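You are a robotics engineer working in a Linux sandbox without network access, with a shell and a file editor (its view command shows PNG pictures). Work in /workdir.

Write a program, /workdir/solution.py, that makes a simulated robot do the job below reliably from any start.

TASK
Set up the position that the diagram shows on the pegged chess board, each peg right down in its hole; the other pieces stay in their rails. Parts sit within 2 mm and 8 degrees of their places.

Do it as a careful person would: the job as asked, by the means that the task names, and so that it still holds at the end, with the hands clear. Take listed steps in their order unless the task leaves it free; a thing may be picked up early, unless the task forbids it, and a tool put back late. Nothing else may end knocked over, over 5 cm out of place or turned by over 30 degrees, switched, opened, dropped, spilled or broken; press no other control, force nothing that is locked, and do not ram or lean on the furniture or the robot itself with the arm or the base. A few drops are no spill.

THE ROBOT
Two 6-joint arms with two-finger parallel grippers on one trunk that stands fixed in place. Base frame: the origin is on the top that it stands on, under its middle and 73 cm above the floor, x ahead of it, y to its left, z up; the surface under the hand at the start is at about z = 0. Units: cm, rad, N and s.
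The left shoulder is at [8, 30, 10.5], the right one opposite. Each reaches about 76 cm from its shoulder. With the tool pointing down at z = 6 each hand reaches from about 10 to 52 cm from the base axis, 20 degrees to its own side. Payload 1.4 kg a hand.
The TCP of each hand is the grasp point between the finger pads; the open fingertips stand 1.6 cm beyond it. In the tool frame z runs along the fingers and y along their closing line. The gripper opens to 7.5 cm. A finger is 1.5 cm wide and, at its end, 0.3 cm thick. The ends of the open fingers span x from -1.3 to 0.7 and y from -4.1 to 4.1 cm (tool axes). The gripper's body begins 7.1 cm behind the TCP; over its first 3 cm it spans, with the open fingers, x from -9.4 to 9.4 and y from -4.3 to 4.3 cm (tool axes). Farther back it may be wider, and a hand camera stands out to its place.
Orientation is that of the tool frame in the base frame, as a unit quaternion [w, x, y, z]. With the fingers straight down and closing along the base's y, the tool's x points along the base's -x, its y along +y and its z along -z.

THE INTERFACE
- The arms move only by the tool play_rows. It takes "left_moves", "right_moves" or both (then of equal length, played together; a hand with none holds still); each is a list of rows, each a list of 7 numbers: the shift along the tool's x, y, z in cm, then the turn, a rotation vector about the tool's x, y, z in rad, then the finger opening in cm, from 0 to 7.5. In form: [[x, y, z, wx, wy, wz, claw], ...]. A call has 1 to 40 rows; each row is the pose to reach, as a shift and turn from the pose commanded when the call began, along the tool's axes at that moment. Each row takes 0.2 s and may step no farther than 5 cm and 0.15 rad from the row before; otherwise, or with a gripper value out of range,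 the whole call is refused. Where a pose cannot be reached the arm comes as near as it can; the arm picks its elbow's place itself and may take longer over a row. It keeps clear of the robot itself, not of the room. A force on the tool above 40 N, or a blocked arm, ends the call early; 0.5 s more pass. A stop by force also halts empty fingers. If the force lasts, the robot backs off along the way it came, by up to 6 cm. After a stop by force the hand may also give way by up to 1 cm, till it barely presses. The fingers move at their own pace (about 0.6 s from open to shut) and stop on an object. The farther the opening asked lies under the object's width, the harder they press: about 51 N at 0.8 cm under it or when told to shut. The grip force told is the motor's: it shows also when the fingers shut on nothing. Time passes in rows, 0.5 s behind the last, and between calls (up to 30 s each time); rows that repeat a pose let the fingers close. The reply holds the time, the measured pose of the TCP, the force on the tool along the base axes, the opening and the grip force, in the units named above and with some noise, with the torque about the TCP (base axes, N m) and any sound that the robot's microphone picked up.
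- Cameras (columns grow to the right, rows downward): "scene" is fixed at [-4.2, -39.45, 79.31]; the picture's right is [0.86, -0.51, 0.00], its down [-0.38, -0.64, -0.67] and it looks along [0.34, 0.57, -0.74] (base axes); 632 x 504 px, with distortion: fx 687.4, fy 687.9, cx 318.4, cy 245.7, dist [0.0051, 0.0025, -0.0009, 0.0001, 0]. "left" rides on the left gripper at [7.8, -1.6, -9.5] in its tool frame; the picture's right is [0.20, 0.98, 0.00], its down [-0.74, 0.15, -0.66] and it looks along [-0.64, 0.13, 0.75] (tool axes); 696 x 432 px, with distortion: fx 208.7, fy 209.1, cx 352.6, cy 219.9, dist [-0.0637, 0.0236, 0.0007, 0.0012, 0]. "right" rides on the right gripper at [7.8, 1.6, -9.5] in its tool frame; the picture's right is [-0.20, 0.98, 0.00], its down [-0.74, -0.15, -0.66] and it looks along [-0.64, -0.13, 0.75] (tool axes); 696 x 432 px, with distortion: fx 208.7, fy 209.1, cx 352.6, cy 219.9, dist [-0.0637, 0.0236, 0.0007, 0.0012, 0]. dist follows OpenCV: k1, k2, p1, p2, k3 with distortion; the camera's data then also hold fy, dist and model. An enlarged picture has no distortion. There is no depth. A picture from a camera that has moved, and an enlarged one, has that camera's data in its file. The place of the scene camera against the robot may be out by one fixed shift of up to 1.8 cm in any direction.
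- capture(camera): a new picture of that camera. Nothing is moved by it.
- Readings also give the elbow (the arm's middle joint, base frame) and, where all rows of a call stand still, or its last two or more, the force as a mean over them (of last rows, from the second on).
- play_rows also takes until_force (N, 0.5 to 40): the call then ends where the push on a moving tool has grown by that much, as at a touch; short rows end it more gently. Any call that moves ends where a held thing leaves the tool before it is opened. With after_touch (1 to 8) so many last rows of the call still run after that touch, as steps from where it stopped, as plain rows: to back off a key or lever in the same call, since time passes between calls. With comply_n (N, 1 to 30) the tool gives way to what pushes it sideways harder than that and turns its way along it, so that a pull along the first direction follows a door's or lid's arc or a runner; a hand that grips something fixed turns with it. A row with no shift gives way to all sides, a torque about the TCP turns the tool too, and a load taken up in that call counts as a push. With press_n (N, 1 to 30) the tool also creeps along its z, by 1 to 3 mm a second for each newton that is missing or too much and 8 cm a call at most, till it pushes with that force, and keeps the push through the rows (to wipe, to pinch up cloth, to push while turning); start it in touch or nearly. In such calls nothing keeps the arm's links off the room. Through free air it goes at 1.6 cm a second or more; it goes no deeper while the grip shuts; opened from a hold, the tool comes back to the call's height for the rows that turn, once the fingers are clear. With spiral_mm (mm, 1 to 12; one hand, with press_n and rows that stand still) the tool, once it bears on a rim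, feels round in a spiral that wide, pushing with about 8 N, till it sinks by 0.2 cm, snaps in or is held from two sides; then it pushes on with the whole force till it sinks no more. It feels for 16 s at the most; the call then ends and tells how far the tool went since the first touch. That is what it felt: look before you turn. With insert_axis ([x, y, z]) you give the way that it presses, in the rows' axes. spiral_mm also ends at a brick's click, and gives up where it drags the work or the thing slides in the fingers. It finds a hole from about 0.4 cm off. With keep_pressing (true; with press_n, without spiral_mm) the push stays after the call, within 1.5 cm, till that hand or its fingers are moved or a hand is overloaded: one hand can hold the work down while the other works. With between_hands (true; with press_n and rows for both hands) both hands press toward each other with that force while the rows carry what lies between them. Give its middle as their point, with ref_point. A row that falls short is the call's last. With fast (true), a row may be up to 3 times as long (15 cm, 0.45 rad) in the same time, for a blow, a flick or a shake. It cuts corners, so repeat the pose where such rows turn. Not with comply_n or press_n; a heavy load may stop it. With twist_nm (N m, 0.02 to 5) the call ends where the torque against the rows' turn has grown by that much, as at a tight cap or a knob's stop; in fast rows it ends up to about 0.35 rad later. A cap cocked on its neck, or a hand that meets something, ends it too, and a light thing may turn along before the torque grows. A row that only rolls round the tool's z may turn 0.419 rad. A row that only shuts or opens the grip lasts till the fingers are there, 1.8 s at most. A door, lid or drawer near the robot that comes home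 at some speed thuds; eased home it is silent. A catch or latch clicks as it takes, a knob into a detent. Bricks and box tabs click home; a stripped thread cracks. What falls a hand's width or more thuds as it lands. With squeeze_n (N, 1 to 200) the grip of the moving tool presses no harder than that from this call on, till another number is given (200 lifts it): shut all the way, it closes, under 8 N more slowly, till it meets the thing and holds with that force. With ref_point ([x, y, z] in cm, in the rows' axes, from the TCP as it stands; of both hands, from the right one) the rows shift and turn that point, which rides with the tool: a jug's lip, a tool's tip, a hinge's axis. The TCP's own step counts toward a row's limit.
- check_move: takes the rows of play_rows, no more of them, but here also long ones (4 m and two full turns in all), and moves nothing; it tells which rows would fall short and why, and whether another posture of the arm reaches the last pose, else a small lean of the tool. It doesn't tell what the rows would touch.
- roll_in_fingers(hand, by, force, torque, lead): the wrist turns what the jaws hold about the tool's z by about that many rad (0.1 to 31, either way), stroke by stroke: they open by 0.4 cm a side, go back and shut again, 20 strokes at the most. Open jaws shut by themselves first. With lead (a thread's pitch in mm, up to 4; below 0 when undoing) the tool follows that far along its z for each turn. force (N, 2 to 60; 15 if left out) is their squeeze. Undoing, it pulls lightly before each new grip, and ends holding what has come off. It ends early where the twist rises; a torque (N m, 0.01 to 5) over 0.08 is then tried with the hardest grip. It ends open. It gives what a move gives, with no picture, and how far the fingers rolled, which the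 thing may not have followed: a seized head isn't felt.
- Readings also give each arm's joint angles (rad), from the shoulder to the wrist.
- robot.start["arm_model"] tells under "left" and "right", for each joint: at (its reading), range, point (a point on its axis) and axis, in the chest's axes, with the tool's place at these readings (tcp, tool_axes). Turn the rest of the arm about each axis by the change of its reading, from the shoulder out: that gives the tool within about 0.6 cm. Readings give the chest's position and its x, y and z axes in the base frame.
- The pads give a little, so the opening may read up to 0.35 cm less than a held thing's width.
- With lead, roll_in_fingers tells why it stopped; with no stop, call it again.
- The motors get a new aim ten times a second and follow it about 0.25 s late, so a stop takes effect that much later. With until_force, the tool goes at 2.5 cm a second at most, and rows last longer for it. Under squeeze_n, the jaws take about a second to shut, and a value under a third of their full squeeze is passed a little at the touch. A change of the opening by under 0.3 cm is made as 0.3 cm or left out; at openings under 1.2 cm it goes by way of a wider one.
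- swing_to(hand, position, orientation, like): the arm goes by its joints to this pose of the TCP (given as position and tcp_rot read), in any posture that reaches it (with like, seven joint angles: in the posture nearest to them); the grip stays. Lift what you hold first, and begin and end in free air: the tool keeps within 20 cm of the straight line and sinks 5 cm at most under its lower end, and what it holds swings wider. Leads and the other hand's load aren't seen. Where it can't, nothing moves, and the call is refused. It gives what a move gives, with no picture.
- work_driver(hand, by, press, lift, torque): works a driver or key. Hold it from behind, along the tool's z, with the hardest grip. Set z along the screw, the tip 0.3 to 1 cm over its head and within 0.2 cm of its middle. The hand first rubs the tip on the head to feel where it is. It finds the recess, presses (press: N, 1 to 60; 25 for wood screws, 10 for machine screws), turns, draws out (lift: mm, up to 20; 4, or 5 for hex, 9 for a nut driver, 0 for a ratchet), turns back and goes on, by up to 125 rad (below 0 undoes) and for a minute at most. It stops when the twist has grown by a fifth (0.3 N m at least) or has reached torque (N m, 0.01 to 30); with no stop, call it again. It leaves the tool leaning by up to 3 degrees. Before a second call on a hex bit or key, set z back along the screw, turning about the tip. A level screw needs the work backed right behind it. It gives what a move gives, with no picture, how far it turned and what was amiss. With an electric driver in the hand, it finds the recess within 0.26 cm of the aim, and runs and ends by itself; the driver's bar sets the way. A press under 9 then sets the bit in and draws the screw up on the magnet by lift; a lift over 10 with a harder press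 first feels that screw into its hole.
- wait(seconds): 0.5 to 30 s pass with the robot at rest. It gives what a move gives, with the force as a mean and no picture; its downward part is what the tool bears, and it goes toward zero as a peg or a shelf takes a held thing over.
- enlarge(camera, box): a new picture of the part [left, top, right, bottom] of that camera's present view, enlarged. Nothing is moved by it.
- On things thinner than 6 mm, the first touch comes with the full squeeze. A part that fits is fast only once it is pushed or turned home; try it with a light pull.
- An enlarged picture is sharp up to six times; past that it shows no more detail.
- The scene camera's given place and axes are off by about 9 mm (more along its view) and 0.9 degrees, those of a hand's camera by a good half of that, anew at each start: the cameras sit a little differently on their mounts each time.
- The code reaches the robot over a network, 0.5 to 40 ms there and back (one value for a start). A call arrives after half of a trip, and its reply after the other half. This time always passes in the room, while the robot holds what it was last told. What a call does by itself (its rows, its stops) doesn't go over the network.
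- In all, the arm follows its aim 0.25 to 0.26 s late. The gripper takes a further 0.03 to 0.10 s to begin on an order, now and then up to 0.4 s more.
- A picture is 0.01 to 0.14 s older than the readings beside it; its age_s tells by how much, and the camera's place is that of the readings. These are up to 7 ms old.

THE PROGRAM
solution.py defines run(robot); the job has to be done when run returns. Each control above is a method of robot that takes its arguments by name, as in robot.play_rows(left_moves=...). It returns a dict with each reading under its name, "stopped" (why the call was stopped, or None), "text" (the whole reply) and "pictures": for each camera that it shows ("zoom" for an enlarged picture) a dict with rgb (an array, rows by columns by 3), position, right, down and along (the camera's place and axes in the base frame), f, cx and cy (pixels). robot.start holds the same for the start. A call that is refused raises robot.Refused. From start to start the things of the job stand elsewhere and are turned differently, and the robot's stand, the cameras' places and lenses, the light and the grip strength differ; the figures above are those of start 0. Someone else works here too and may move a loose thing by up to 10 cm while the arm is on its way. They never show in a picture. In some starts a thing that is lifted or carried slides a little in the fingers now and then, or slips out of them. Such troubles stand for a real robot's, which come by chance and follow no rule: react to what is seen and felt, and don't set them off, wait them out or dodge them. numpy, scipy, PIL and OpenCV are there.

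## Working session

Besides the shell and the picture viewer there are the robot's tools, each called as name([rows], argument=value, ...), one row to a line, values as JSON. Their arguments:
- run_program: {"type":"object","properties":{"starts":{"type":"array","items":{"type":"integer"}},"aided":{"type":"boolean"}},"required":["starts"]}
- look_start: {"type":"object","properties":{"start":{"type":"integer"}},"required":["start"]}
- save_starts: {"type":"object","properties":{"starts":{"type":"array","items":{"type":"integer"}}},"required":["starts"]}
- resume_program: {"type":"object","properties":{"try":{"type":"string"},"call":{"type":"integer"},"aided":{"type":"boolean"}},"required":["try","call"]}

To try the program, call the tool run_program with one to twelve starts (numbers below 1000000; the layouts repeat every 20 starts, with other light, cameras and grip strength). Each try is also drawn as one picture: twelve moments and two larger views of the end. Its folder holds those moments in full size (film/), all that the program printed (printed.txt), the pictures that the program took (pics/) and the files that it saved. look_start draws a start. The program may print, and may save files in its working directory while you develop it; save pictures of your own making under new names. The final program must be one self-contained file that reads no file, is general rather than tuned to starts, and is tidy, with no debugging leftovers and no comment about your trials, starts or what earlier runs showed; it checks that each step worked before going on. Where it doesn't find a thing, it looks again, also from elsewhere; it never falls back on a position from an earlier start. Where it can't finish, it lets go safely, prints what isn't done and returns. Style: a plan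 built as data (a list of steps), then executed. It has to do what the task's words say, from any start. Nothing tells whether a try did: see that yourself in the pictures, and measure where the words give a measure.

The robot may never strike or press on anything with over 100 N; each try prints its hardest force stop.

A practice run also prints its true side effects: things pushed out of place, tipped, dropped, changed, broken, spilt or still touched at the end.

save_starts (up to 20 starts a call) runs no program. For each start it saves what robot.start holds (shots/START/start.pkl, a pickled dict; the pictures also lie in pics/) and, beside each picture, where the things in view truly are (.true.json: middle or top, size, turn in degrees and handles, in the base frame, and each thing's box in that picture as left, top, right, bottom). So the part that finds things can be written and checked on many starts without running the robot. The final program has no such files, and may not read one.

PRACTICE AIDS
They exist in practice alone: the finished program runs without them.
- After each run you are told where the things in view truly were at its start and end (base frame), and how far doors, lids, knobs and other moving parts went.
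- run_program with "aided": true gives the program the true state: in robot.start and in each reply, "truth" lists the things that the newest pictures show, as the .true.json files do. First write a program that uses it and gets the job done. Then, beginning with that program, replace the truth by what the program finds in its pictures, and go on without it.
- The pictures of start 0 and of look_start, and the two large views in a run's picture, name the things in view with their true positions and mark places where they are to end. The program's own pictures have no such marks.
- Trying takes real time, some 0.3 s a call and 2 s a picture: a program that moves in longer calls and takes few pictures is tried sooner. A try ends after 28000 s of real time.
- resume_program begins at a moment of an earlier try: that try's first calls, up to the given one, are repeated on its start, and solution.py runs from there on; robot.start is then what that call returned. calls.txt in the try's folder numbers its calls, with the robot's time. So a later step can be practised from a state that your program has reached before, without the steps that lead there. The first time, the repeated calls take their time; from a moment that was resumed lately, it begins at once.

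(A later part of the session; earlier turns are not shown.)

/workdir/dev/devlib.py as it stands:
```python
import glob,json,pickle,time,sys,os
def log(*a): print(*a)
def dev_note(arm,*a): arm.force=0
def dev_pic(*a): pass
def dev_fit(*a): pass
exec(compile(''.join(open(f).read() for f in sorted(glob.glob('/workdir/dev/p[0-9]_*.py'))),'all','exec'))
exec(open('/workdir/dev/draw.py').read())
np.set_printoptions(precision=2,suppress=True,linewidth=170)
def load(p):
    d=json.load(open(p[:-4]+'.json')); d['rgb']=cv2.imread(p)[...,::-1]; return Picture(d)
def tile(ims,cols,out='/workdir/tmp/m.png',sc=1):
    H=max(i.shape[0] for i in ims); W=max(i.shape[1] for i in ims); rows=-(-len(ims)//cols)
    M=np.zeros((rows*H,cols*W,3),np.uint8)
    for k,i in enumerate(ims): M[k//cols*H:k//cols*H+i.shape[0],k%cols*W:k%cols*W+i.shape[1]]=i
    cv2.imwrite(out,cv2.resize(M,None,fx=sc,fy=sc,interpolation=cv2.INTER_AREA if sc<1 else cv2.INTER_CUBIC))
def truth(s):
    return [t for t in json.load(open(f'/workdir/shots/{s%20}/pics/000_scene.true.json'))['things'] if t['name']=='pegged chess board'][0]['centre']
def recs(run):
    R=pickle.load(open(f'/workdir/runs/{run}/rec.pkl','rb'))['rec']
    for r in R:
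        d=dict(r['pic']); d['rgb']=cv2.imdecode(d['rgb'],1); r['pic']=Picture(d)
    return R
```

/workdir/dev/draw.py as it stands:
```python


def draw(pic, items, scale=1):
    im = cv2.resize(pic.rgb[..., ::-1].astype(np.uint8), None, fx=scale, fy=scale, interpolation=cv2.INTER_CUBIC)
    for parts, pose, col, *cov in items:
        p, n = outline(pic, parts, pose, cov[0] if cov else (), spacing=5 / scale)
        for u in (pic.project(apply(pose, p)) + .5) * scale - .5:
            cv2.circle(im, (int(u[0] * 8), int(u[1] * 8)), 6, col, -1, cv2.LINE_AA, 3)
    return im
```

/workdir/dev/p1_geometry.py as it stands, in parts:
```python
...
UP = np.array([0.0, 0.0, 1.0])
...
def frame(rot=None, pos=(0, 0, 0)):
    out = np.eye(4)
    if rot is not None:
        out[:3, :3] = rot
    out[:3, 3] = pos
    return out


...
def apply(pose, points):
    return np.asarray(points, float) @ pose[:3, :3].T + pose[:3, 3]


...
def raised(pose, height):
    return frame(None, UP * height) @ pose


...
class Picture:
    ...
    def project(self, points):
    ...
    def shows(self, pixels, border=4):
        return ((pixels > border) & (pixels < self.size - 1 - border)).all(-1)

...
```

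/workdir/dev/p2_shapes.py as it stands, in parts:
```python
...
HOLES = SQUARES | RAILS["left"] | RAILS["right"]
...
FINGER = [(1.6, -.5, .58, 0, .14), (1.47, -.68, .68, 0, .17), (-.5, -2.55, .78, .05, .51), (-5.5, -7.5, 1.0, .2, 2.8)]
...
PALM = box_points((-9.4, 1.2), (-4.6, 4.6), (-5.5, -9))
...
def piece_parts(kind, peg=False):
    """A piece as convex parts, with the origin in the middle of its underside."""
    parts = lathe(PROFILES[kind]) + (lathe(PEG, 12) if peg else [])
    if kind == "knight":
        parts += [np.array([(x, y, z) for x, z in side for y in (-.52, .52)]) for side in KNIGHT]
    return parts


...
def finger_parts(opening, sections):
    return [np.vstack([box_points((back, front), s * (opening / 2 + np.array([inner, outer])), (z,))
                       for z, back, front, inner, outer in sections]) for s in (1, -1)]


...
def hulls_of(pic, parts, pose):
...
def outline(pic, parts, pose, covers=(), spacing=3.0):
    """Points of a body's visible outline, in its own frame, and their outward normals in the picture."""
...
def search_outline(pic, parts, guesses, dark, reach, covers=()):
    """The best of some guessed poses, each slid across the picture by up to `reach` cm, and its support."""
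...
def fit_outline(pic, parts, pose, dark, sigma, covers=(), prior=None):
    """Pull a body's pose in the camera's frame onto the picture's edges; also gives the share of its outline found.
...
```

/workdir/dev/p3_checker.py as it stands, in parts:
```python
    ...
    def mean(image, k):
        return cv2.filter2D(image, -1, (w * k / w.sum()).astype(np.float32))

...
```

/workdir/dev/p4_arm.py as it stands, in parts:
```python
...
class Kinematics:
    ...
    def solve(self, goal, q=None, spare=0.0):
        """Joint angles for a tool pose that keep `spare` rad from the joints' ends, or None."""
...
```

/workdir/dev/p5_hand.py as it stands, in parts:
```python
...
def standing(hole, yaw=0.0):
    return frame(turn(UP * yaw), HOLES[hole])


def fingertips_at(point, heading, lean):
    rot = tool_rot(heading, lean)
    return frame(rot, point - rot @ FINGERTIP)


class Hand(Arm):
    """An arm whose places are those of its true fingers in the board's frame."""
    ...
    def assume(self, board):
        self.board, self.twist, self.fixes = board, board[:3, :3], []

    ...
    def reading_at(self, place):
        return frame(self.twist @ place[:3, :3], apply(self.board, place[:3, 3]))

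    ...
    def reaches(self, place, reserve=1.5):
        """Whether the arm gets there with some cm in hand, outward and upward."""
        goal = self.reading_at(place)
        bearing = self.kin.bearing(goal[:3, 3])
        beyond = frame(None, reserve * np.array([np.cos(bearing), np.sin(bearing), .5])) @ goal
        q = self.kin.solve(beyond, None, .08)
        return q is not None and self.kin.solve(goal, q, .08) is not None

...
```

View /workdir/runs/010_start0/fits0.jpg

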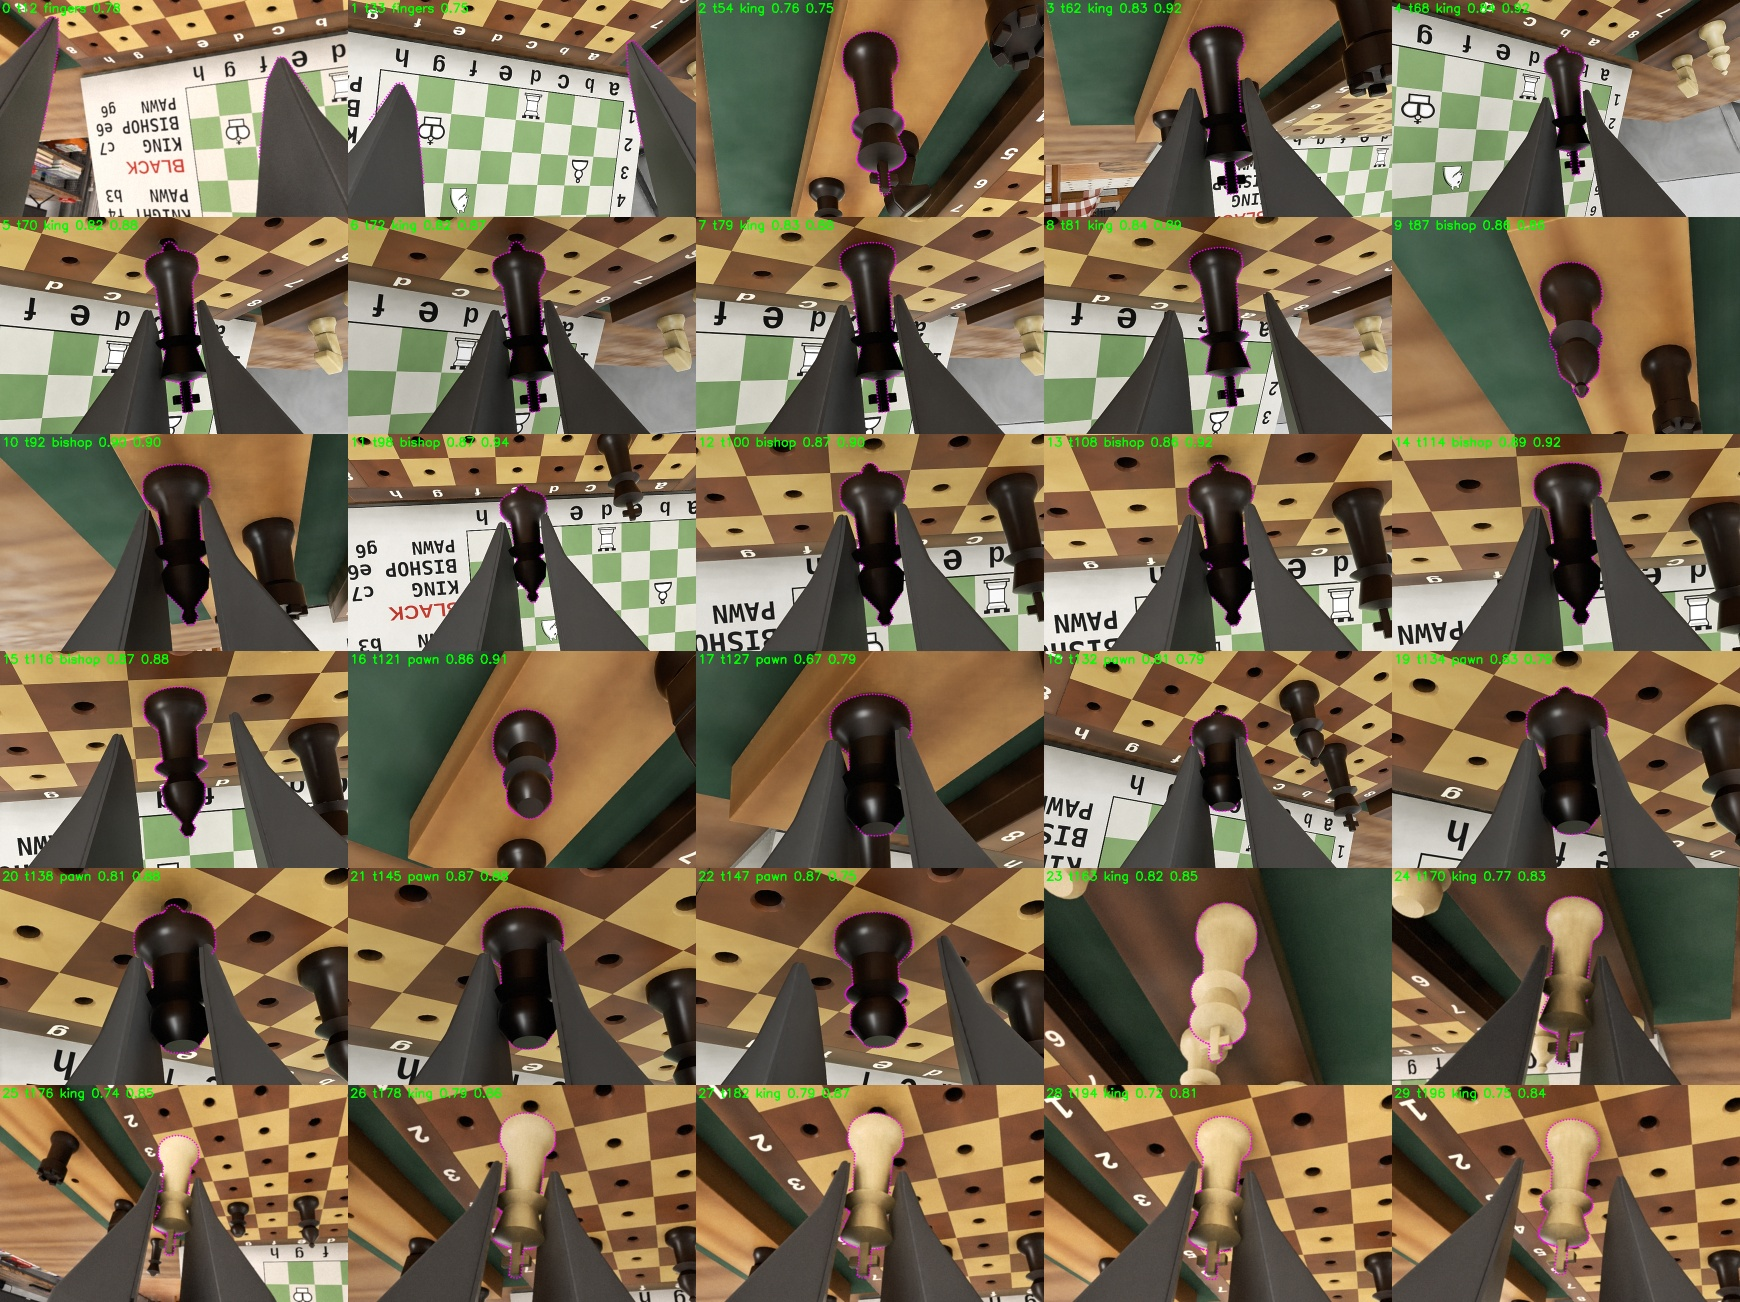

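```bash
cd /workdir/runs && sed -n '151,250p' 010_start0/log.txt | grep -v crossings | cut -c1-170; echo; grep -n "plan\|STEP\|TROUBLE\|!!" 010_start12/log.txt | sed -n '11,34p' | cut -c1-400; grep -n "" 010_start12/log.txt | sed -n '88,112p' | cut -c1-200
```

```text
  123       settle [0.8]
  126       settle [1.6, 1.3]
  127     look right tip [  6.89 -22.05   0.96] jump [ 0.15 -0.13 -0.03] [-0.26 -0.05 -0.18] F [-0.2 -0.8  1.4] w 1.44
  127     measure the black pawn support 0.67 share 0.79 at [  6.93 -21.94  -0.11] change [-0.01 -0.05  0.09] [ 1.14 -0.02  0.01]
  127 STEP carry right the black pawn g6
  132     look right tip [ 4.11 -7.31  5.86] jump [-0.13  0.23 -0.14] [-0.64 -0.85  0.18] F [-3.7 -5.7 -3.5] w 1.44
  132     measure the black pawn support 0.81 share 0.79 at [ 4.17 -7.2   4.78] change [ 0.02 -0.01 -0.02] [ 0.36 -0.23  0.  ]
  132 STEP insert right the black pawn g6
  134     look right tip [ 4.46 -7.68  3.1 ] jump [ 0.04 -0.01  0.02] [ 0.11 -0.17  0.17] F [-0.4  0.2  1.6] w 1.44
  134     measure the black pawn support 0.83 share 0.79 at [ 4.54 -7.56  2.01] change [-0.   -0.   -0.01] [0.3  1.86 0.06]
  134     peg miss [ 0.01 -0.08  0.86]
  138       settle [9.9, 2.7, 1.8, 1.4, 1.3]
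  138     look right tip [ 4.41 -7.71  2.08] jump [-0.05 -0.03 -0.05] [0.3  0.09 0.02] F [2.7 3.  0.5] w 1.44
  138     measure the black pawn support 0.81 share 0.88 at [ 4.49 -7.6   0.99] change [-0.01 -0.    0.  ] [0.02 0.32 0.01]
  138     peg miss [-0.02 -0.1  -0.16]
  141     lowered [-0.03  0.04  0.22] [4.4 5.  0.8]
  142     pressed 2 [-0.07  0.02 -0.01] [-0.11 -0.25 -0.19] [3.4 4.1 2.3]
  144     pressed 4 [-0.08 -0.   -0.05] [-0.03 -0.22 -0.36] [1.3 1.3 1.9]
  145     look right tip [ 4.39 -7.59  1.1 ] jump [0.04 0.02 0.03] [-0.07  0.06 -0.17] F [0.4 0.9 0. ] w 1.44
  145     measure the black pawn support 0.87 share 0.88 at [ 4.47 -7.49  0.04] change [-0.03  0.    0.03] [-0.12 -0.59 -0.01]
  145 STEP release right the black pawn g6
  147     look right tip [ 4.39 -7.59  1.1 ] jump [ 0.01 -0.02 -0.01] [ 0.01 -0.02  0.02] F [0.5 0.5 0.2] w 3.43
  147     measure the black pawn support 0.87 share 0.75 at [ 4.48 -7.48  0.03] change [0.   0.03 0.03] [ 0.11 -0.08  0.11]
  147   released the black pawn height 0.03
  147 STEP rest right
  154 STEP survey left
  158     look left tip [-1.39  6.31 14.66] jump [-0.02 -0.94  0.34] [ 2.12  1.39 -1.18] F [-2.6  1.6 -4.1] w 7.49
  158 STEP pick left the white king g2
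  163     look left tip [ 2.31 22.57  8.04] jump [ 0.12  0.59 -0.07] [-1.71 -0.68  0.58] F [-3.4 -2.6 -1.7] w 3.36
  163     measure the white king support 0.82 share 0.85 at [ 2.21 22.07  0.08] change [-0.17  0.1   0.28] [ 0.09 -0.15 -0.01]
  166       settle [2.0, 0.9]
  168       settle [1.4, 0.7]
  168     look left tip [ 2.33 21.98  2.04] jump [-0.    0.01 -0.03] [ 0.15 -0.06 -0.2 ] F [4.9 0.6 1.2] w 3.36
  170     look left tip [ 2.34 21.99  2.04] jump [ 0.02 -0.01  0.  ] [ 0.01 -0.03  0.11] F [3.8 0.1 1. ] w 1.71
  170     measure the white king support 0.77 share 0.83 at [ 2.19 22.03  0.02] change [-0.17  0.06  0.22] [-0.09 -2.58  0.02]
  170 STEP carry left the white king g2
  176     look left tip [-7.99 -8.69  6.35] jump [-0.5  -1.   -0.11] [ 2.93  0.36 -0.15] F [-1.5  4.5 -1.7] w 1.71
  176     measure the white king support 0.74 share 0.85 at [-8.22 -8.68  4.34] change [-0.01  0.01  0.  ] [ 0.1  -0.39  0.  ]
  176 STEP insert left the white king g2
  178     look left tip [-7.52 -7.46  3.84] jump [-0.13 -0.1  -0.02] [0.   0.03 0.3 ] F [-0.8 -0.5  1.3] w 1.71
  178     measure the white king support 0.79 share 0.86 at [-7.76 -7.35  1.85] change [-0.    0.01  0.01] [ 0.01  0.02 -0.05]
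  178     peg miss [-0.26  0.16  0.7 ]
  182       settle [9.3, 3.2, 2.2, 1.5, 1.3]
  182     look left tip [-7.21 -7.62  3.08] jump [ 0.01 -0.   -0.03] [-0.07  0.06  0.06] F [ 1.6 -3.   1. ] w 1.71
  182     measure the white king support 0.79 share 0.87 at [-7.46 -7.47  1.09] change [-0. -0.  0.] [-0.02 -0.07 -0.04]
  182     peg miss [ 0.04  0.04 -0.06]
  185     lowered [-0.13 -0.01  0.24] [ 1.9 -3.9  2.6]
  186     pressed 2 [-0.13 -0.    0.21] [ 0.18 -0.1  -0.04] [-0.2 -1.9  6.8]
  188     pressed 4 [-0.13  0.    0.18] [ 0.2  -0.09  0.07] [-1.  -1.1  8. ]
  189     pressed 7 [-0.13  0.03  0.15] [-0.01  0.07 -0.01] [-0.2 -0.7 12.9]
  191     pressed 11 [-0.11  0.08  0.12] [-0.1   0.11  0.11] [-1.5  1.  13.9]
  192     pressed 16 [-0.3   0.19  0.02] [0.03 0.55 0.21] [-1.9  0.4 19.1]
  194     look left tip [-7.48 -7.49  2.18] jump [0.11 0.06 0.02] [-0.02 -0.03 -0.16] F [-0.1  0.9  3. ] w 1.71
  194     measure the white king support 0.72 share 0.81 at [-7.6  -7.42  0.22] change [0.14 0.04 0.04] [ 0.4  -1.17 -0.04]
  194 STEP release left the white king g2
  196     look left tip [-7.47 -7.49  2.17] jump [-0.01 -0.01 -0.02] [0.   0.04 0.05] F [ 0.2 -0.2  0.3] w 3.39
  196     measure the white king support 0.75 share 0.84 at [-7.48 -7.48  0.06] change [0.01 0.02 0.06] [ 0.05 -0.07 -0.1 ]
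  196   released the white king height 0.07
  196 STEP pick left the white knight f4
  203 TROUBLE the left camera lost the board
  213     look left tip [-1.42  6.33 14.55] jump [0.31 0.5  0.24] [-1.38  0.32 -0.53] F [ 1.3  0.8 -3.2] w 3.39
  213 plan the white knight left f4 cost 16.7 lean 22 [ -90. -135.]
  213 plan the white rook left d1 cost 1.0 lean 22 [15. 15.]
  213 plan the white pawn left b3 cost 0.7 lean 22 [-15. -15.]
  213 STEP pick left the white knight f4
  221 TROUBLE the left camera lost the board
  231     look left tip [-1.41  6.38 14.58] jump [-0.02 -0.01  0.  ] [-0.05 -0.04 -0.04] F [ 0.6  1.  -2.8] w 3.39
  231 plan the white knight left f4 cost 16.7 lean 22 [ -90. -135.]
  231 plan the white rook left d1 cost 1.0 lean 22 [15. 15.]
  231 plan the white pawn left b3 cost 0.7 lean 22 [-15. -15.]
  231 STEP pick left the white knight f4
  239 TROUBLE the left camera lost the board
  248     look left tip [-1.29  6.32 14.43] jump [ 0.02  0.   -0.01] [ 0.03 -0.04  0.08] F [-0.1  0.9 -2.6] w 3.39
  248 plan the white knight left f4 cost 16.7 lean 22 [ -90. -135.]
  248 plan the white rook left d1 cost 1.0 lean 22 [15. 15.]
  248 plan the white pawn left b3 cost 0.7 lean 22 [-15. -15.]
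  248 STEP pick left the white knight f4

39:   34 STEP name_pieces right
68:   45 plan the black king right c7 cost 0.8 lean 22 [15. 15.]
69:   45 plan the black bishop right e6 cost 0.9 lean 22 [0. 0.]
70:   45 plan the black pawn right g6 cost 1.1 lean 22 [45. 45.]
71:   45 plan the white king left g2 cost 0.9 lean 35 [-30. -30.]
72:   45 plan the white knight left f4 cost 4.7 lean 28 [-90. -90.]
73:   45 plan the white rook left d1 cost 1.4 lean 22 [0. 0.]
74:   45 plan the white pawn left b3 cost 0.7 lean 22 [-15. -15.]
75:   45 STEP pick right the black king c7
87:   61 STEP carry right the black king c7
91:   67 STEP insert right the black king c7
117:   95 STEP release right the black king c7
122:   97 STEP pick right the black bishop e6
127:  106    !! None ["right hand out of reach, approached as far as the arm can: row 2 (row 2: the arm would meet the robot's body; short by 1.2 cm and 0.0 rad)"]
128:  106 TROUBLE the right arm stopped short (out of reach)
131:  114 plan the black bishop right e6 cost 0.9 lean 22 [0. 0.]
132:  114 plan the black pawn right g6 cost 1.0 lean 22 [45. 45.]
133:  114 plan the white king left g2 cost 0.9 lean 35 [-30. -30.]
134:  114 plan the white knight left f4 cost 4.7 lean 28 [-90. -90.]
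135:  114 plan the white rook left d1 cost 1.4 lean 22 [0. 0.]
136:  114 plan the white pawn left b3 cost 0.7 lean 22 [-15. -15.]
137:  114 STEP pick right the black bishop e6
142:  124    !! None ["right hand out of reach, approached as far as the arm can: row 2 (row 2: the arm would meet the robot's body; short by 1.2 cm and 0.017 rad)"]
143:  124 TROUBLE the right arm stopped short (out of reach)
88:   67     crossings 21
89:   67     look right tip [6.9  4.33 7.98] jump [-0.23 -0.01  0.01] [0.02 0.66 0.23] F [-5.2 -4.8 -2.7] w 1.69
90:   67     measure the black king support 0.78 share 0.85 at [6.92 4.55 5.58] change [-0.08  0.01  0.08] [ 0.08 -1.31  0.01]
91:   67 STEP insert right the black king c7
92:   69     crossings 19
93:   69     look right tip [7.56 4.35 4.53] jump [-0.1   0.17 -0.01] [ 0.13  0.14 -0.15] F [0.1 0.8 3.1] w 1.69
94:   69     measure the black king support 0.80 share 0.83 at [7.48 4.56 2.21] change [-0.06  0.    0.07] [-0.25 -0.75  0.  ]
95:   69     peg miss [0.01 0.05 1.07]
96:   77       settle [12.0, 4.5, 3.5, 3.2, 3.7, 2.8, 2.5, 2.5]
97:   77     crossings 17
98:   77     look right tip [7.64 4.39 3.16] jump [-0.02  0.05 -0.12] [-0.04 -0.17 -0.13] F [2.3 2.  0.4] w 1.69
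99:   77     measure the black king support 0.73 share 0.71 at [7.48 4.55 0.86] change [-0.02  0.01  0.02] [-0.11 -0.67  0.04]
100:   77     peg miss [-0.01  0.04 -0.29]
101:   86       settle [3.6, 4.3, 4.5, 4.3, 4.1, 3.7, 3.7, 3.7]
102:   86     crossings 18
103:   86     look right tip [7.6  4.28 3.17] jump [ 0.01 -0.02 -0.04] [ 0.08 -0.06 -0.13] F [3.8 3.3 0. ] w 1.69
104:   86     measure the black king support 0.72 share 0.72 at [7.44 4.45 0.87] change [0.   0.01 0.  ] [ 0.09 -0.11 -0.  ]
105:   86     peg miss [-0.04 -0.06 -0.28]
106:   88       settle [3.7, 2.4, 1.6]
107:   88     crossings 18
108:   88     look right tip [7.64 4.33 3.62] jump [0.01 0.01 0.16] [-0.14  0.14  0.17] F [-1.6 -0.6  0.9] w 1.69
109:   88     measure the black king support 0.80 share 0.82 at [7.5  4.52 1.32] change [-0.01  0.   -0.  ] [ 0.05  0.22 -0.02]
110:   88     peg miss [0.02 0.01 0.17]
111:   91     lowered [-0.06  0.03  0.14] [-0.5  0.4  2.5]
112:   92     pressed 2 [-0.08 -0.01  0.04] [-0.32  0.05  0.08] [-0.9 -0.9  4.2]
```

```bash
cd /workdir/dev && cat > t21.py <<'E'
exec(open('devlib.py').read())
rec=recs('010_start0')
ims=[r['pic'].rgb[...,::-1].astype(np.uint8) for r in rec if 200<r['t']<205 or 66<r['t']<69 and r['pic'].f[0]<300 or 125<r['t']<127.5 and r['pic'].f[0]<300]
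tile(ims,2)
print([ (round(r['t']),r['pic'].f[0].round()) for r in rec][:80])
print(rec[30]['truth'][:3])
E
python t21.py; cat e5.py | head -30
```

```text
[(10, np.float64(209.0)), (12, np.float64(756.0)), (12, np.float64(209.0)), (16, np.float64(209.0)), (16, np.float64(774.0)), (16, np.float64(1008.0)), (20, np.float64(209.0)), (20, np.float64(508.0)), (20, np.float64(696.0)), (29, np.float64(209.0)), (33, np.float64(759.0)), (33, np.float64(209.0)), (37, np.float64(209.0)), (37, np.float64(514.0)), (37, np.float64(769.0)), (41, np.float64(209.0)), (41, np.float64(726.0)), (41, np.float64(1025.0)), (44, np.float64(209.0)), (44, np.float64(584.0)), (44, np.float64(986.0)), (54, np.float64(209.0)), (54, np.float64(797.0)), (60, np.float64(209.0)), (62, np.float64(209.0)), (62, np.float64(697.0)), (68, np.float64(209.0)), (68, np.float64(508.0)), (70, np.float64(209.0)), (70, np.float64(673.0)), (72, np.float64(209.0)), (72, np.float64(669.0)), (79, np.float64(209.0)), (79, np.float64(700.0)), (81, np.float64(209.0)), (81, np.float64(660.0)), (87, np.float64(209.0)), (87, np.float64(998.0)), (91, np.float64(209.0)), (92, np.float64(209.0)), (92, np.float64(847.0)), (98, np.float64(209.0)), (98, np.float64(589.0)), (100, np.float64(209.0)), (100, np.float64(816.0)), (108, np.float64(209.0)), (108, np.float64(816.0)), (114, np.float64(209.0)), (114, np.float64(852.0)), (116, np.float64(209.0)), (116, np.float64(793.0)), (121, np.float64(209.0)), (121, np.float64(989.0)), (126, np.float64(209.0)), (127, np.float64(209.0)), (127, np.float64(1033.0)), (132, np.float64(209.0)), (132, np.float64(707.0)), (134, np.float64(209.0)), (134, np.float64(1031.0)), (138, np.float64(209.0)), (138, np.float64(1033.0)), (145, np.float64(209.0)), (145, np.float64(1031.0)), (147, np.float64(209.0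)), (147, np.float64(988.0)), (158, np.float64(209.0)), (163, np.float64(209.0)), (163, np.float64(976.0)), (168, np.float64(209.0)), (170, np.float64(209.0)), (170, np.float64(736.0)), (176, np.float64(209.0)), (176, np.float64(528.0)), (178, np.float64(209.0)), (178, np.float64(725.0)), (182, np.float64(209.0)), (182, np.float64(725.0)), (194, np.float64(209.0)), (194, np.float64(725.0))]
[{'name': 'pegged chess board', 'centre': [31.7, 10.0, 2.1], 'size': [27.6, 27.6, 2.4], 'yaw': -90.0, 'tilt': 0, 'foot_top_z': [0.9, 3.3]}, {'name': 'pegged white rook', 'centre': [20.2, 29.1, 4.5], 'size': [2.1, 2.1, 4.6], 'yaw': -90.0, 'tilt': 0, 'foot_top_z': [2.2, 6.8]}, {'name': 'pegged white pawn', 'centre': [29.4, 29.1, 4.2], 'size': [2.1, 2.1, 4.0], 'yaw': -90.0, 'tilt': 0, 'foot_top_z': [2.2, 6.2]}]


def run(robot):
    t0 = time.time()
    try:
        hands = [Hand(robot, s) for s in SIDES]
        for h in hands:
            h.send(between(h.pose, frame(tool_rot(0, 20), h.pose[:3, 3] + (-2, 0, 6)), 2.5))
            h.pin_aim()
        for h in hands:
            h.follow(between(h.pose, frame(tool_rot(-40 * h.sign, 20), (30, 17 * h.sign, 19)), 3))
            p = h.see_board(0)
            if p is not None: h.locate(p)
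            h.move(fingertips_at(np.array([0, 3 * h.sign, 11]), -35 * h.sign, 25))
            p = h.see_board(4)
            if p is not None: h.locate(p)
            h.find_fingers()
            if h.sign > 0:
                h.move(fingertips_at(np.array([0, 6, 28]), -10, 52), step=3)
                pic = h.capture()
                rough = frame(turn([0, -np.radians(60), 0]), [25, 0, 11])
                r = find_checker(pic, h.view @ rough, DIAGRAM_PITCH, h.covers(pic), tilt=30)
                log('card', r and (len(r.points), (inv(h.view) @ r.pose)[:3, 2:].T))
                if r: h.close_up(apply(r.pose, box_points((-12.8, 12.8), (-12.8, 12.8), (0,))), 1)
            h.move(next(p for p in (fingertips_at(np.array([x, 21 * h.sign, 11]), -a * h.sign, 40) for a, x in ((80, 1), (65, 3), (55, 5))) if h.reaches(p)), step=3)
            p = h.see_board(4)
            if p is not None: h.locate(p)
            seats = np.array(list(RAILS[h.side].values()))
            for part in (seats[:3], seats[3:]):
                h.close_up(apply(h.view, np.vstack([part, part + UP * 5.8])), 1.6)
```

View /workdir/tmp/m.png

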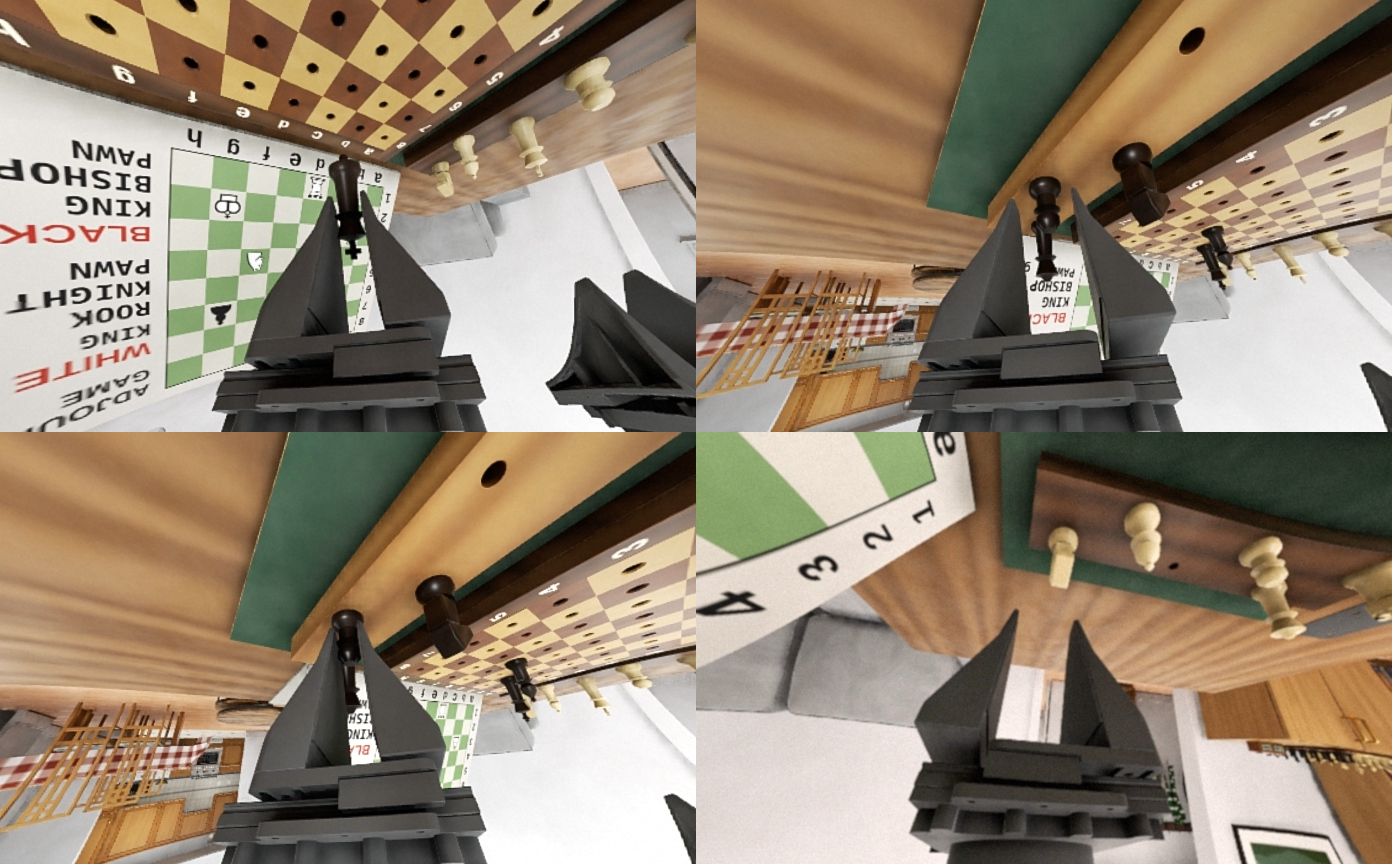

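```bash
cd /workdir/dev && cat > t22.py <<'E'
exec(open('devlib.py').read())
class R: pass
for s in (0,8,12):
    r=R(); r.start=pickle.load(open(f'/workdir/shots/{s}/start.pkl','rb')); h=Hand(r,'left')
    c=truth(s); h.assume(frame(None,[c[0],c[1],3.3]))
    if s==0: print(h.kin.range.T, h.kin.at)
    for hole in ('left rail 6','f4'):
      for lean in (15,22,28,35):
        out=[]
        for hd in range(-120,121,15):
            pl=fingertips_at(HOLES[hole]+UP*1.7,hd,lean)
            out.append('%d:%s'%(hd,''.join('01'[x] for x in (h.reaches(pl,0),h.reaches(raised(pl,3.5)),h.reaches(raised(pl,7))))))
        print(s,hole,lean,*out)
    pl=fingertips_at(HOLES['left rail 6']+UP*1.7,-90,22); print(h.kin.solve(h.reading_at(pl)))
E
python t22.py
```

```text
[[-2.58 -1.54  0.34 -1.54  0.03 -2.06]
 [ 3.02  2.06  3.05  1.54  3.11  2.06]] [0.01 0.44 1.34 1.37 1.56 0.02]
0 left rail 6 15 -120:000 -105:100 -90:110 -75:111 -60:111 -45:111 -30:111 -15:111 0:111 15:111 30:111 45:111 60:111 75:111 90:110 105:110 120:000
0 left rail 6 22 -120:000 -105:100 -90:110 -75:111 -60:111 -45:111 -30:111 -15:111 0:111 15:111 30:111 45:111 60:111 75:111 90:110 105:100 120:000
0 left rail 6 28 -120:000 -105:000 -90:100 -75:111 -60:111 -45:111 -30:111 -15:111 0:111 15:111 30:111 45:111 60:111 75:111 90:110 105:100 120:000
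0 left rail 6 35 -120:000 -105:000 -90:100 -75:111 -60:111 -45:111 -30:111 -15:111 0:111 15:111 30:111 45:111 60:111 75:111 90:110 105:000 120:000
0 f4 15 -120:111 -105:111 -90:111 -75:111 -60:111 -45:111 -30:111 -15:111 0:111 15:111 30:111 45:110 60:110 75:000 90:000 105:000 120:000
0 f4 22 -120:111 -105:111 -90:111 -75:111 -60:111 -45:111 -30:111 -15:111 0:111 15:111 30:111 45:110 60:100 75:000 90:000 105:000 120:000
0 f4 28 -120:111 -105:111 -90:111 -75:111 -60:111 -45:111 -30:111 -15:111 0:111 15:111 30:111 45:110 60:000 75:000 90:000 105:000 120:000
0 f4 35 -120:111 -105:111 -90:111 -75:111 -60:111 -45:111 -30:111 -15:111 0:111 15:111 30:111 45:110 60:000 75:000 90:000 105:000 120:000
[-0.12  0.43  1.53  1.23  1.19 -1.71]
8 left rail 6 15 -120:000 -105:100 -90:100 -75:110 -60:110 -45:111 -30:111 -15:111 0:111 15:111 30:111 45:111 60:110 75:110 90:100 105:100 120:000
8 left rail 6 22 -120:000 -105:100 -90:100 -75:110 -60:111 -45:111 -30:111 -15:111 0:111 15:111 30:111 45:111 60:111 75:110 90:100 105:000 120:000
8 left rail 6 28 -120:000 -105:000 -90:100 -75:111 -60:111 -45:111 -30:111 -15:111 0:111 15:111 30:111 45:111 60:111 75:110 90:100 105:000 120:000
8 left rail 6 35 -120:000 -105:000 -90:100 -75:111 -60:111 -45:111 -30:111 -15:111 0:111 15:111 30:111 45:111 60:111 75:110 90:000 105:000 120:000
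8 f4 15 -120:110 -105:110 -90:111 -75:111 -60:111 -45:111 -30:111 -15:111 0:111 15:110 30:110 45:100 60:100 75:000 90:000 105:000 120:000
8 f4 22 -120:110 -105:111 -90:111 -75:111 -60:111 -45:111 -30:111 -15:111 0:111 15:111 30:110 45:100 60:100 75:000 90:000 105:000 120:000
8 f4 28 -120:110 -105:111 -90:111 -75:111 -60:111 -45:111 -30:111 -15:111 0:111 15:111 30:110 45:100 60:000 75:000 90:000 105:000 120:000
8 f4 35 -120:111 -105:111 -90:111 -75:111 -60:111 -45:111 -30:111 -15:111 0:111 15:111 30:110 45:100 60:000 75:000 90:000 105:000 120:000
[ 0.01  0.6   1.26  1.27  1.19 -1.56]
12 left rail 6 15 -120:100 -105:100 -90:100 -75:110 -60:110 -45:110 -30:110 -15:110 0:110 15:110 30:100 45:100 60:100 75:000 90:000 105:000 120:000
12 left rail 6 22 -120:000 -105:100 -90:110 -75:110 -60:111 -45:111 -30:111 -15:111 0:111 15:111 30:110 45:110 60:100 75:000 90:000 105:000 120:000
12 left rail 6 28 -120:000 -105:100 -90:110 -75:111 -60:111 -45:111 -30:111 -15:111 0:111 15:111 30:111 45:110 60:100 75:000 90:000 105:000 120:000
12 left rail 6 35 -120:000 -105:100 -90:111 -75:111 -60:111 -45:111 -30:111 -15:111 0:111 15:111 30:111 45:110 60:100 75:000 90:000 105:000 120:000
12 f4 15 -120:000 -105:000 -90:000 -75:000 -60:000 -45:000 -30:000 -15:000 0:000 15:000 30:000 45:000 60:000 75:000 90:000 105:000 120:000
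12 f4 22 -120:000 -105:000 -90:100 -75:100 -60:100 -45:100 -30:100 -15:100 0:000 15:000 30:000 45:000 60:000 75:000 90:000 105:000 120:000
12 f4 28 -120:000 -105:100 -90:100 -75:110 -60:110 -45:110 -30:110 -15:100 0:100 15:000 30:000 45:000 60:000 75:000 90:000 105:000 120:000
12 f4 35 -120:100 -105:110 -90:111 -75:111 -60:111 -45:111 -30:111 -15:110 0:100 15:000 30:000 45:000 60:000 75:000 90:000 105:000 120:000
[ 0.35  0.68  1.14  1.18  1.21 -1.2 ]
```

```bash
cd /workdir/dev && cat > t23.py <<'E'
exec(open('devlib.py').read())
def cases(run):
    rec=recs(run)
    for k,r in enumerate(rec):
        if r['pic'].f[0]<400 or not r.get('truth'): continue
        b=[t for t in r['truth'] if t['name']=='pegged chess board']
        if not b: continue
        for t in r['truth']:
            w=t['name'].split()
            if w[0]!='pegged' or w[1]=='chess': continue
            p=np.array([*(np.array(t['centre'])-b[0]['centre'])[:2],t['foot_top_z'][0]+.9-3.3]); h=min(HOLES,key=lambda h:norm(HOLES[h]-p))
            if norm(HOLES[h]-p)>.12: continue
            pose=r['view']@standing(h,np.radians(t['yaw'])); px=r['pic'].project(apply(pose,np.vstack(piece_parts(w[2]))))
            if r['pic'].shows(px).all() and pose[2,3]>3 and norm(pose[:3,3])<24: yield r,w[1],w[2],pose
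if __name__=='__main__':
  for run in sys.argv[1:]:
    for r,col,kind,pose in cases(run):
        pic=r['pic']; cov=hulls_of(pic,finger_parts(r['width'],FINGER[:3])+finger_parts(r['width'],FINGER[2:])+[PALM],r['fingers'])
        g,_=search_outline(pic,piece_parts(kind),[pose],col=='black',.3,cov)
        f,sh=fit_outline(pic,piece_parts(kind),g,col=='black',[.002]*3+[1]*3,cov)
        d=f[:3,3]-pose[:3,3]; ray=apply(pose,2*UP); ray/=norm(ray)
        print(run[-7:],'%3.0f'%r['t'],col,kind.ljust(6),'f %4.0f dist %.1f share %.2f depth %.2f (%.1f%%) side %.2f'%(pic.f[0],norm(pose[:3,3]),sh,d@ray,d@ray/norm(pose[:3,3])*100,norm(d-(d@ray)*ray)))
E
python t23.py 010_start0 010_start12
```

```text
_start0  20 white rook   f  508 dist 22.5 share 0.89 depth -0.37 (-1.7%) side 0.05
_start0  20 white pawn   f  508 dist 22.0 share 0.93 depth -0.50 (-2.3%) side 0.11
_start0  20 white queen  f  508 dist 19.9 share 0.99 depth -0.37 (-1.9%) side 0.07
_start0  20 white pawn   f  696 dist 22.0 share 0.92 depth -0.42 (-1.9%) side 0.11
_start0  20 white king   f  696 dist 21.3 share 0.92 depth -0.34 (-1.6%) side 0.14
_start0  37 black bishop f  514 dist 21.3 share 0.88 depth 0.06 (0.3%) side 0.09
_start0  37 black king   f  514 dist 20.0 share 0.67 depth 0.05 (0.2%) side 0.10
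_start0  37 black knight f  514 dist 22.8 share 0.75 depth 0.10 (0.4%) side 0.10
_start0  37 black rook   f  514 dist 22.1 share 0.63 depth 0.01 (0.1%) side 0.10
_start0  37 black pawn   f  769 dist 22.7 share 0.95 depth 0.02 (0.1%) side 0.11
_start0  37 black knight f  769 dist 22.8 share 0.74 depth -0.01 (-0.1%) side 0.11
_start0  54 black king   f  797 dist 17.8 share 0.76 depth -0.04 (-0.2%) side 0.07
_start0  62 black king   f  697 dist 13.7 share 0.80 depth 0.05 (0.3%) side 0.07
_start0  62 black pawn   f  697 dist 21.9 share 1.00 depth -0.13 (-0.6%) side 0.11
_start0  62 black knight f  697 dist 18.6 share 0.40 depth -0.27 (-1.5%) side 0.05
_start0  79 black king   f  700 dist 13.7 share 0.87 depth -0.00 (-0.0%) side 0.05
_start0  81 black king   f  660 dist 13.7 share 0.84 depth 0.03 (0.2%) side 0.05
_start0  87 black bishop f  998 dist 18.8 share 0.82 depth 0.05 (0.2%) side 0.06
_start0  92 black bishop f  847 dist 13.5 share 0.88 depth 0.01 (0.1%) side 0.04
_start0  92 black rook   f  847 dist 17.5 share 0.81 depth 0.00 (0.0%) side 0.06
_start0 114 black bishop f  852 dist 13.6 share 0.92 depth -0.05 (-0.4%) side 0.03
_start0 116 black bishop f  793 dist 13.6 share 0.87 depth 0.04 (0.3%) side 0.02
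_start0 121 black pawn   f  989 dist 18.6 share 0.90 depth -0.03 (-0.2%) side 0.05
_start0 132 black bishop f  707 dist 19.9 share 0.82 depth -0.02 (-0.1%) side 0.06
_start0 145 black pawn   f 1031 dist 13.5 share 0.86 depth -0.03 (-0.2%) side 0.04
_start0 147 black pawn   f  988 dist 13.5 share 0.77 depth -0.02 (-0.2%) side 0.04
_start0 163 white king   f  976 dist 19.4 share 0.85 depth -0.32 (-1.7%) side 0.12
_start0 170 white king   f  736 dist 14.5 share 0.65 depth -0.05 (-0.3%) side 0.09
_start0 170 white bishop f  736 dist 18.9 share 0.38 depth 0.20 (1.0%) side 0.09
_start0 176 black rook   f  528 dist 23.3 share 0.94 depth 0.26 (1.1%) side 0.05
_start0 194 white king   f  725 dist 14.6 share 0.85 depth -0.05 (-0.4%) side 0.06
_start0 196 white king   f  699 dist 14.6 share 0.83 depth -0.03 (-0.2%) side 0.05
start12  38 black knight f  775 dist 23.1 share 0.84 depth 0.15 (0.6%) side 0.07
start12  42 black bishop f  474 dist 20.0 share 0.78 depth 0.13 (0.6%) side 0.03
start12  42 black king   f  474 dist 22.6 share 0.72 depth 0.51 (2.2%) side 0.04
start12  42 black rook   f  474 dist 22.8 share 0.58 depth 0.17 (0.7%) side 0.05
start12  45 black king   f  465 dist 23.8 share 0.86 depth 0.23 (1.0%) side 0.09
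start12  55 black king   f  911 dist 18.6 share 0.86 depth -0.01 (-0.0%) side 0.08
start12  61 black pawn   f  721 dist 22.0 share 0.42 depth -0.07 (-0.3%) side 0.05
start12  61 black knight f  721 dist 18.3 share 0.78 depth -0.01 (-0.1%) side 0.05
start12  61 black pawn   f  530 dist 22.0 share 0.48 depth -0.06 (-0.3%) side 0.04
start12  61 black knight f  530 dist 18.3 share 0.88 depth 0.02 (0.1%) side 0.03
start12  95 black king   f  714 dist 14.2 share 0.71 depth -0.05 (-0.4%) side 0.06
start12  97 black king   f  675 dist 14.2 share 0.71 depth -0.04 (-0.3%) side 0.05
start12 103 black bishop f 1001 dist 19.1 share 0.92 depth 0.03 (0.2%) side 0.06
start12 121 black bishop f 1002 dist 19.1 share 0.91 depth -0.00 (-0.0%) side 0.06
start12 139 black bishop f 1002 dist 19.1 share 0.92 depth -0.00 (-0.0%) side 0.07
start12 157 black bishop f  992 dist 19.2 share 0.88 depth 0.03 (0.2%) side 0.07
start12 176 black bishop f 1002 dist 19.3 share 0.89 depth -0.03 (-0.2%) side 0.05
start12 196 black bishop f 1005 dist 19.1 share 0.92 depth 0.05 (0.3%) side 0.07
```

```bash
cd /workdir/dev && cat > t24.py <<'E'
exec(open('t23.py').read().split("if __name__")[0])
ims=[]
for r,col,kind,pose in cases('010_start0'):
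    if kind=='king' and round(r['t']) in (163,170,196,54):
        pic=r['pic']; cov=hulls_of(pic,finger_parts(r['width'],FINGER[:3])+finger_parts(r['width'],FINGER[2:])+[PALM],r['fingers'])
        f,sh=fit_outline(pic,piece_parts(kind),pose,col=='black',[.002]*3+[1]*3,cov)
        p,n=outline(pic,piece_parts(kind),pose,cov,spacing=5); uv=pic.project(apply(pose,p)); c=uv.mean(0).astype(int)
        im=cv2.resize(pic.rgb[...,::-1].astype(np.uint8),None,fx=2.5,fy=2.5,interpolation=cv2.INTER_CUBIC)
        for u in uv: cv2.circle(im,(int((u[0]*2.5+.75)*8),int((u[1]*2.5+.75)*8)),10,(255,0,255),-1,cv2.LINE_AA,3)
        ims.append(im[40:1060,int(c[0]*2.5)-200:int(c[0]*2.5)+200])
tile(ims,4)
E
python t24.py
```

```text
(no output)
```

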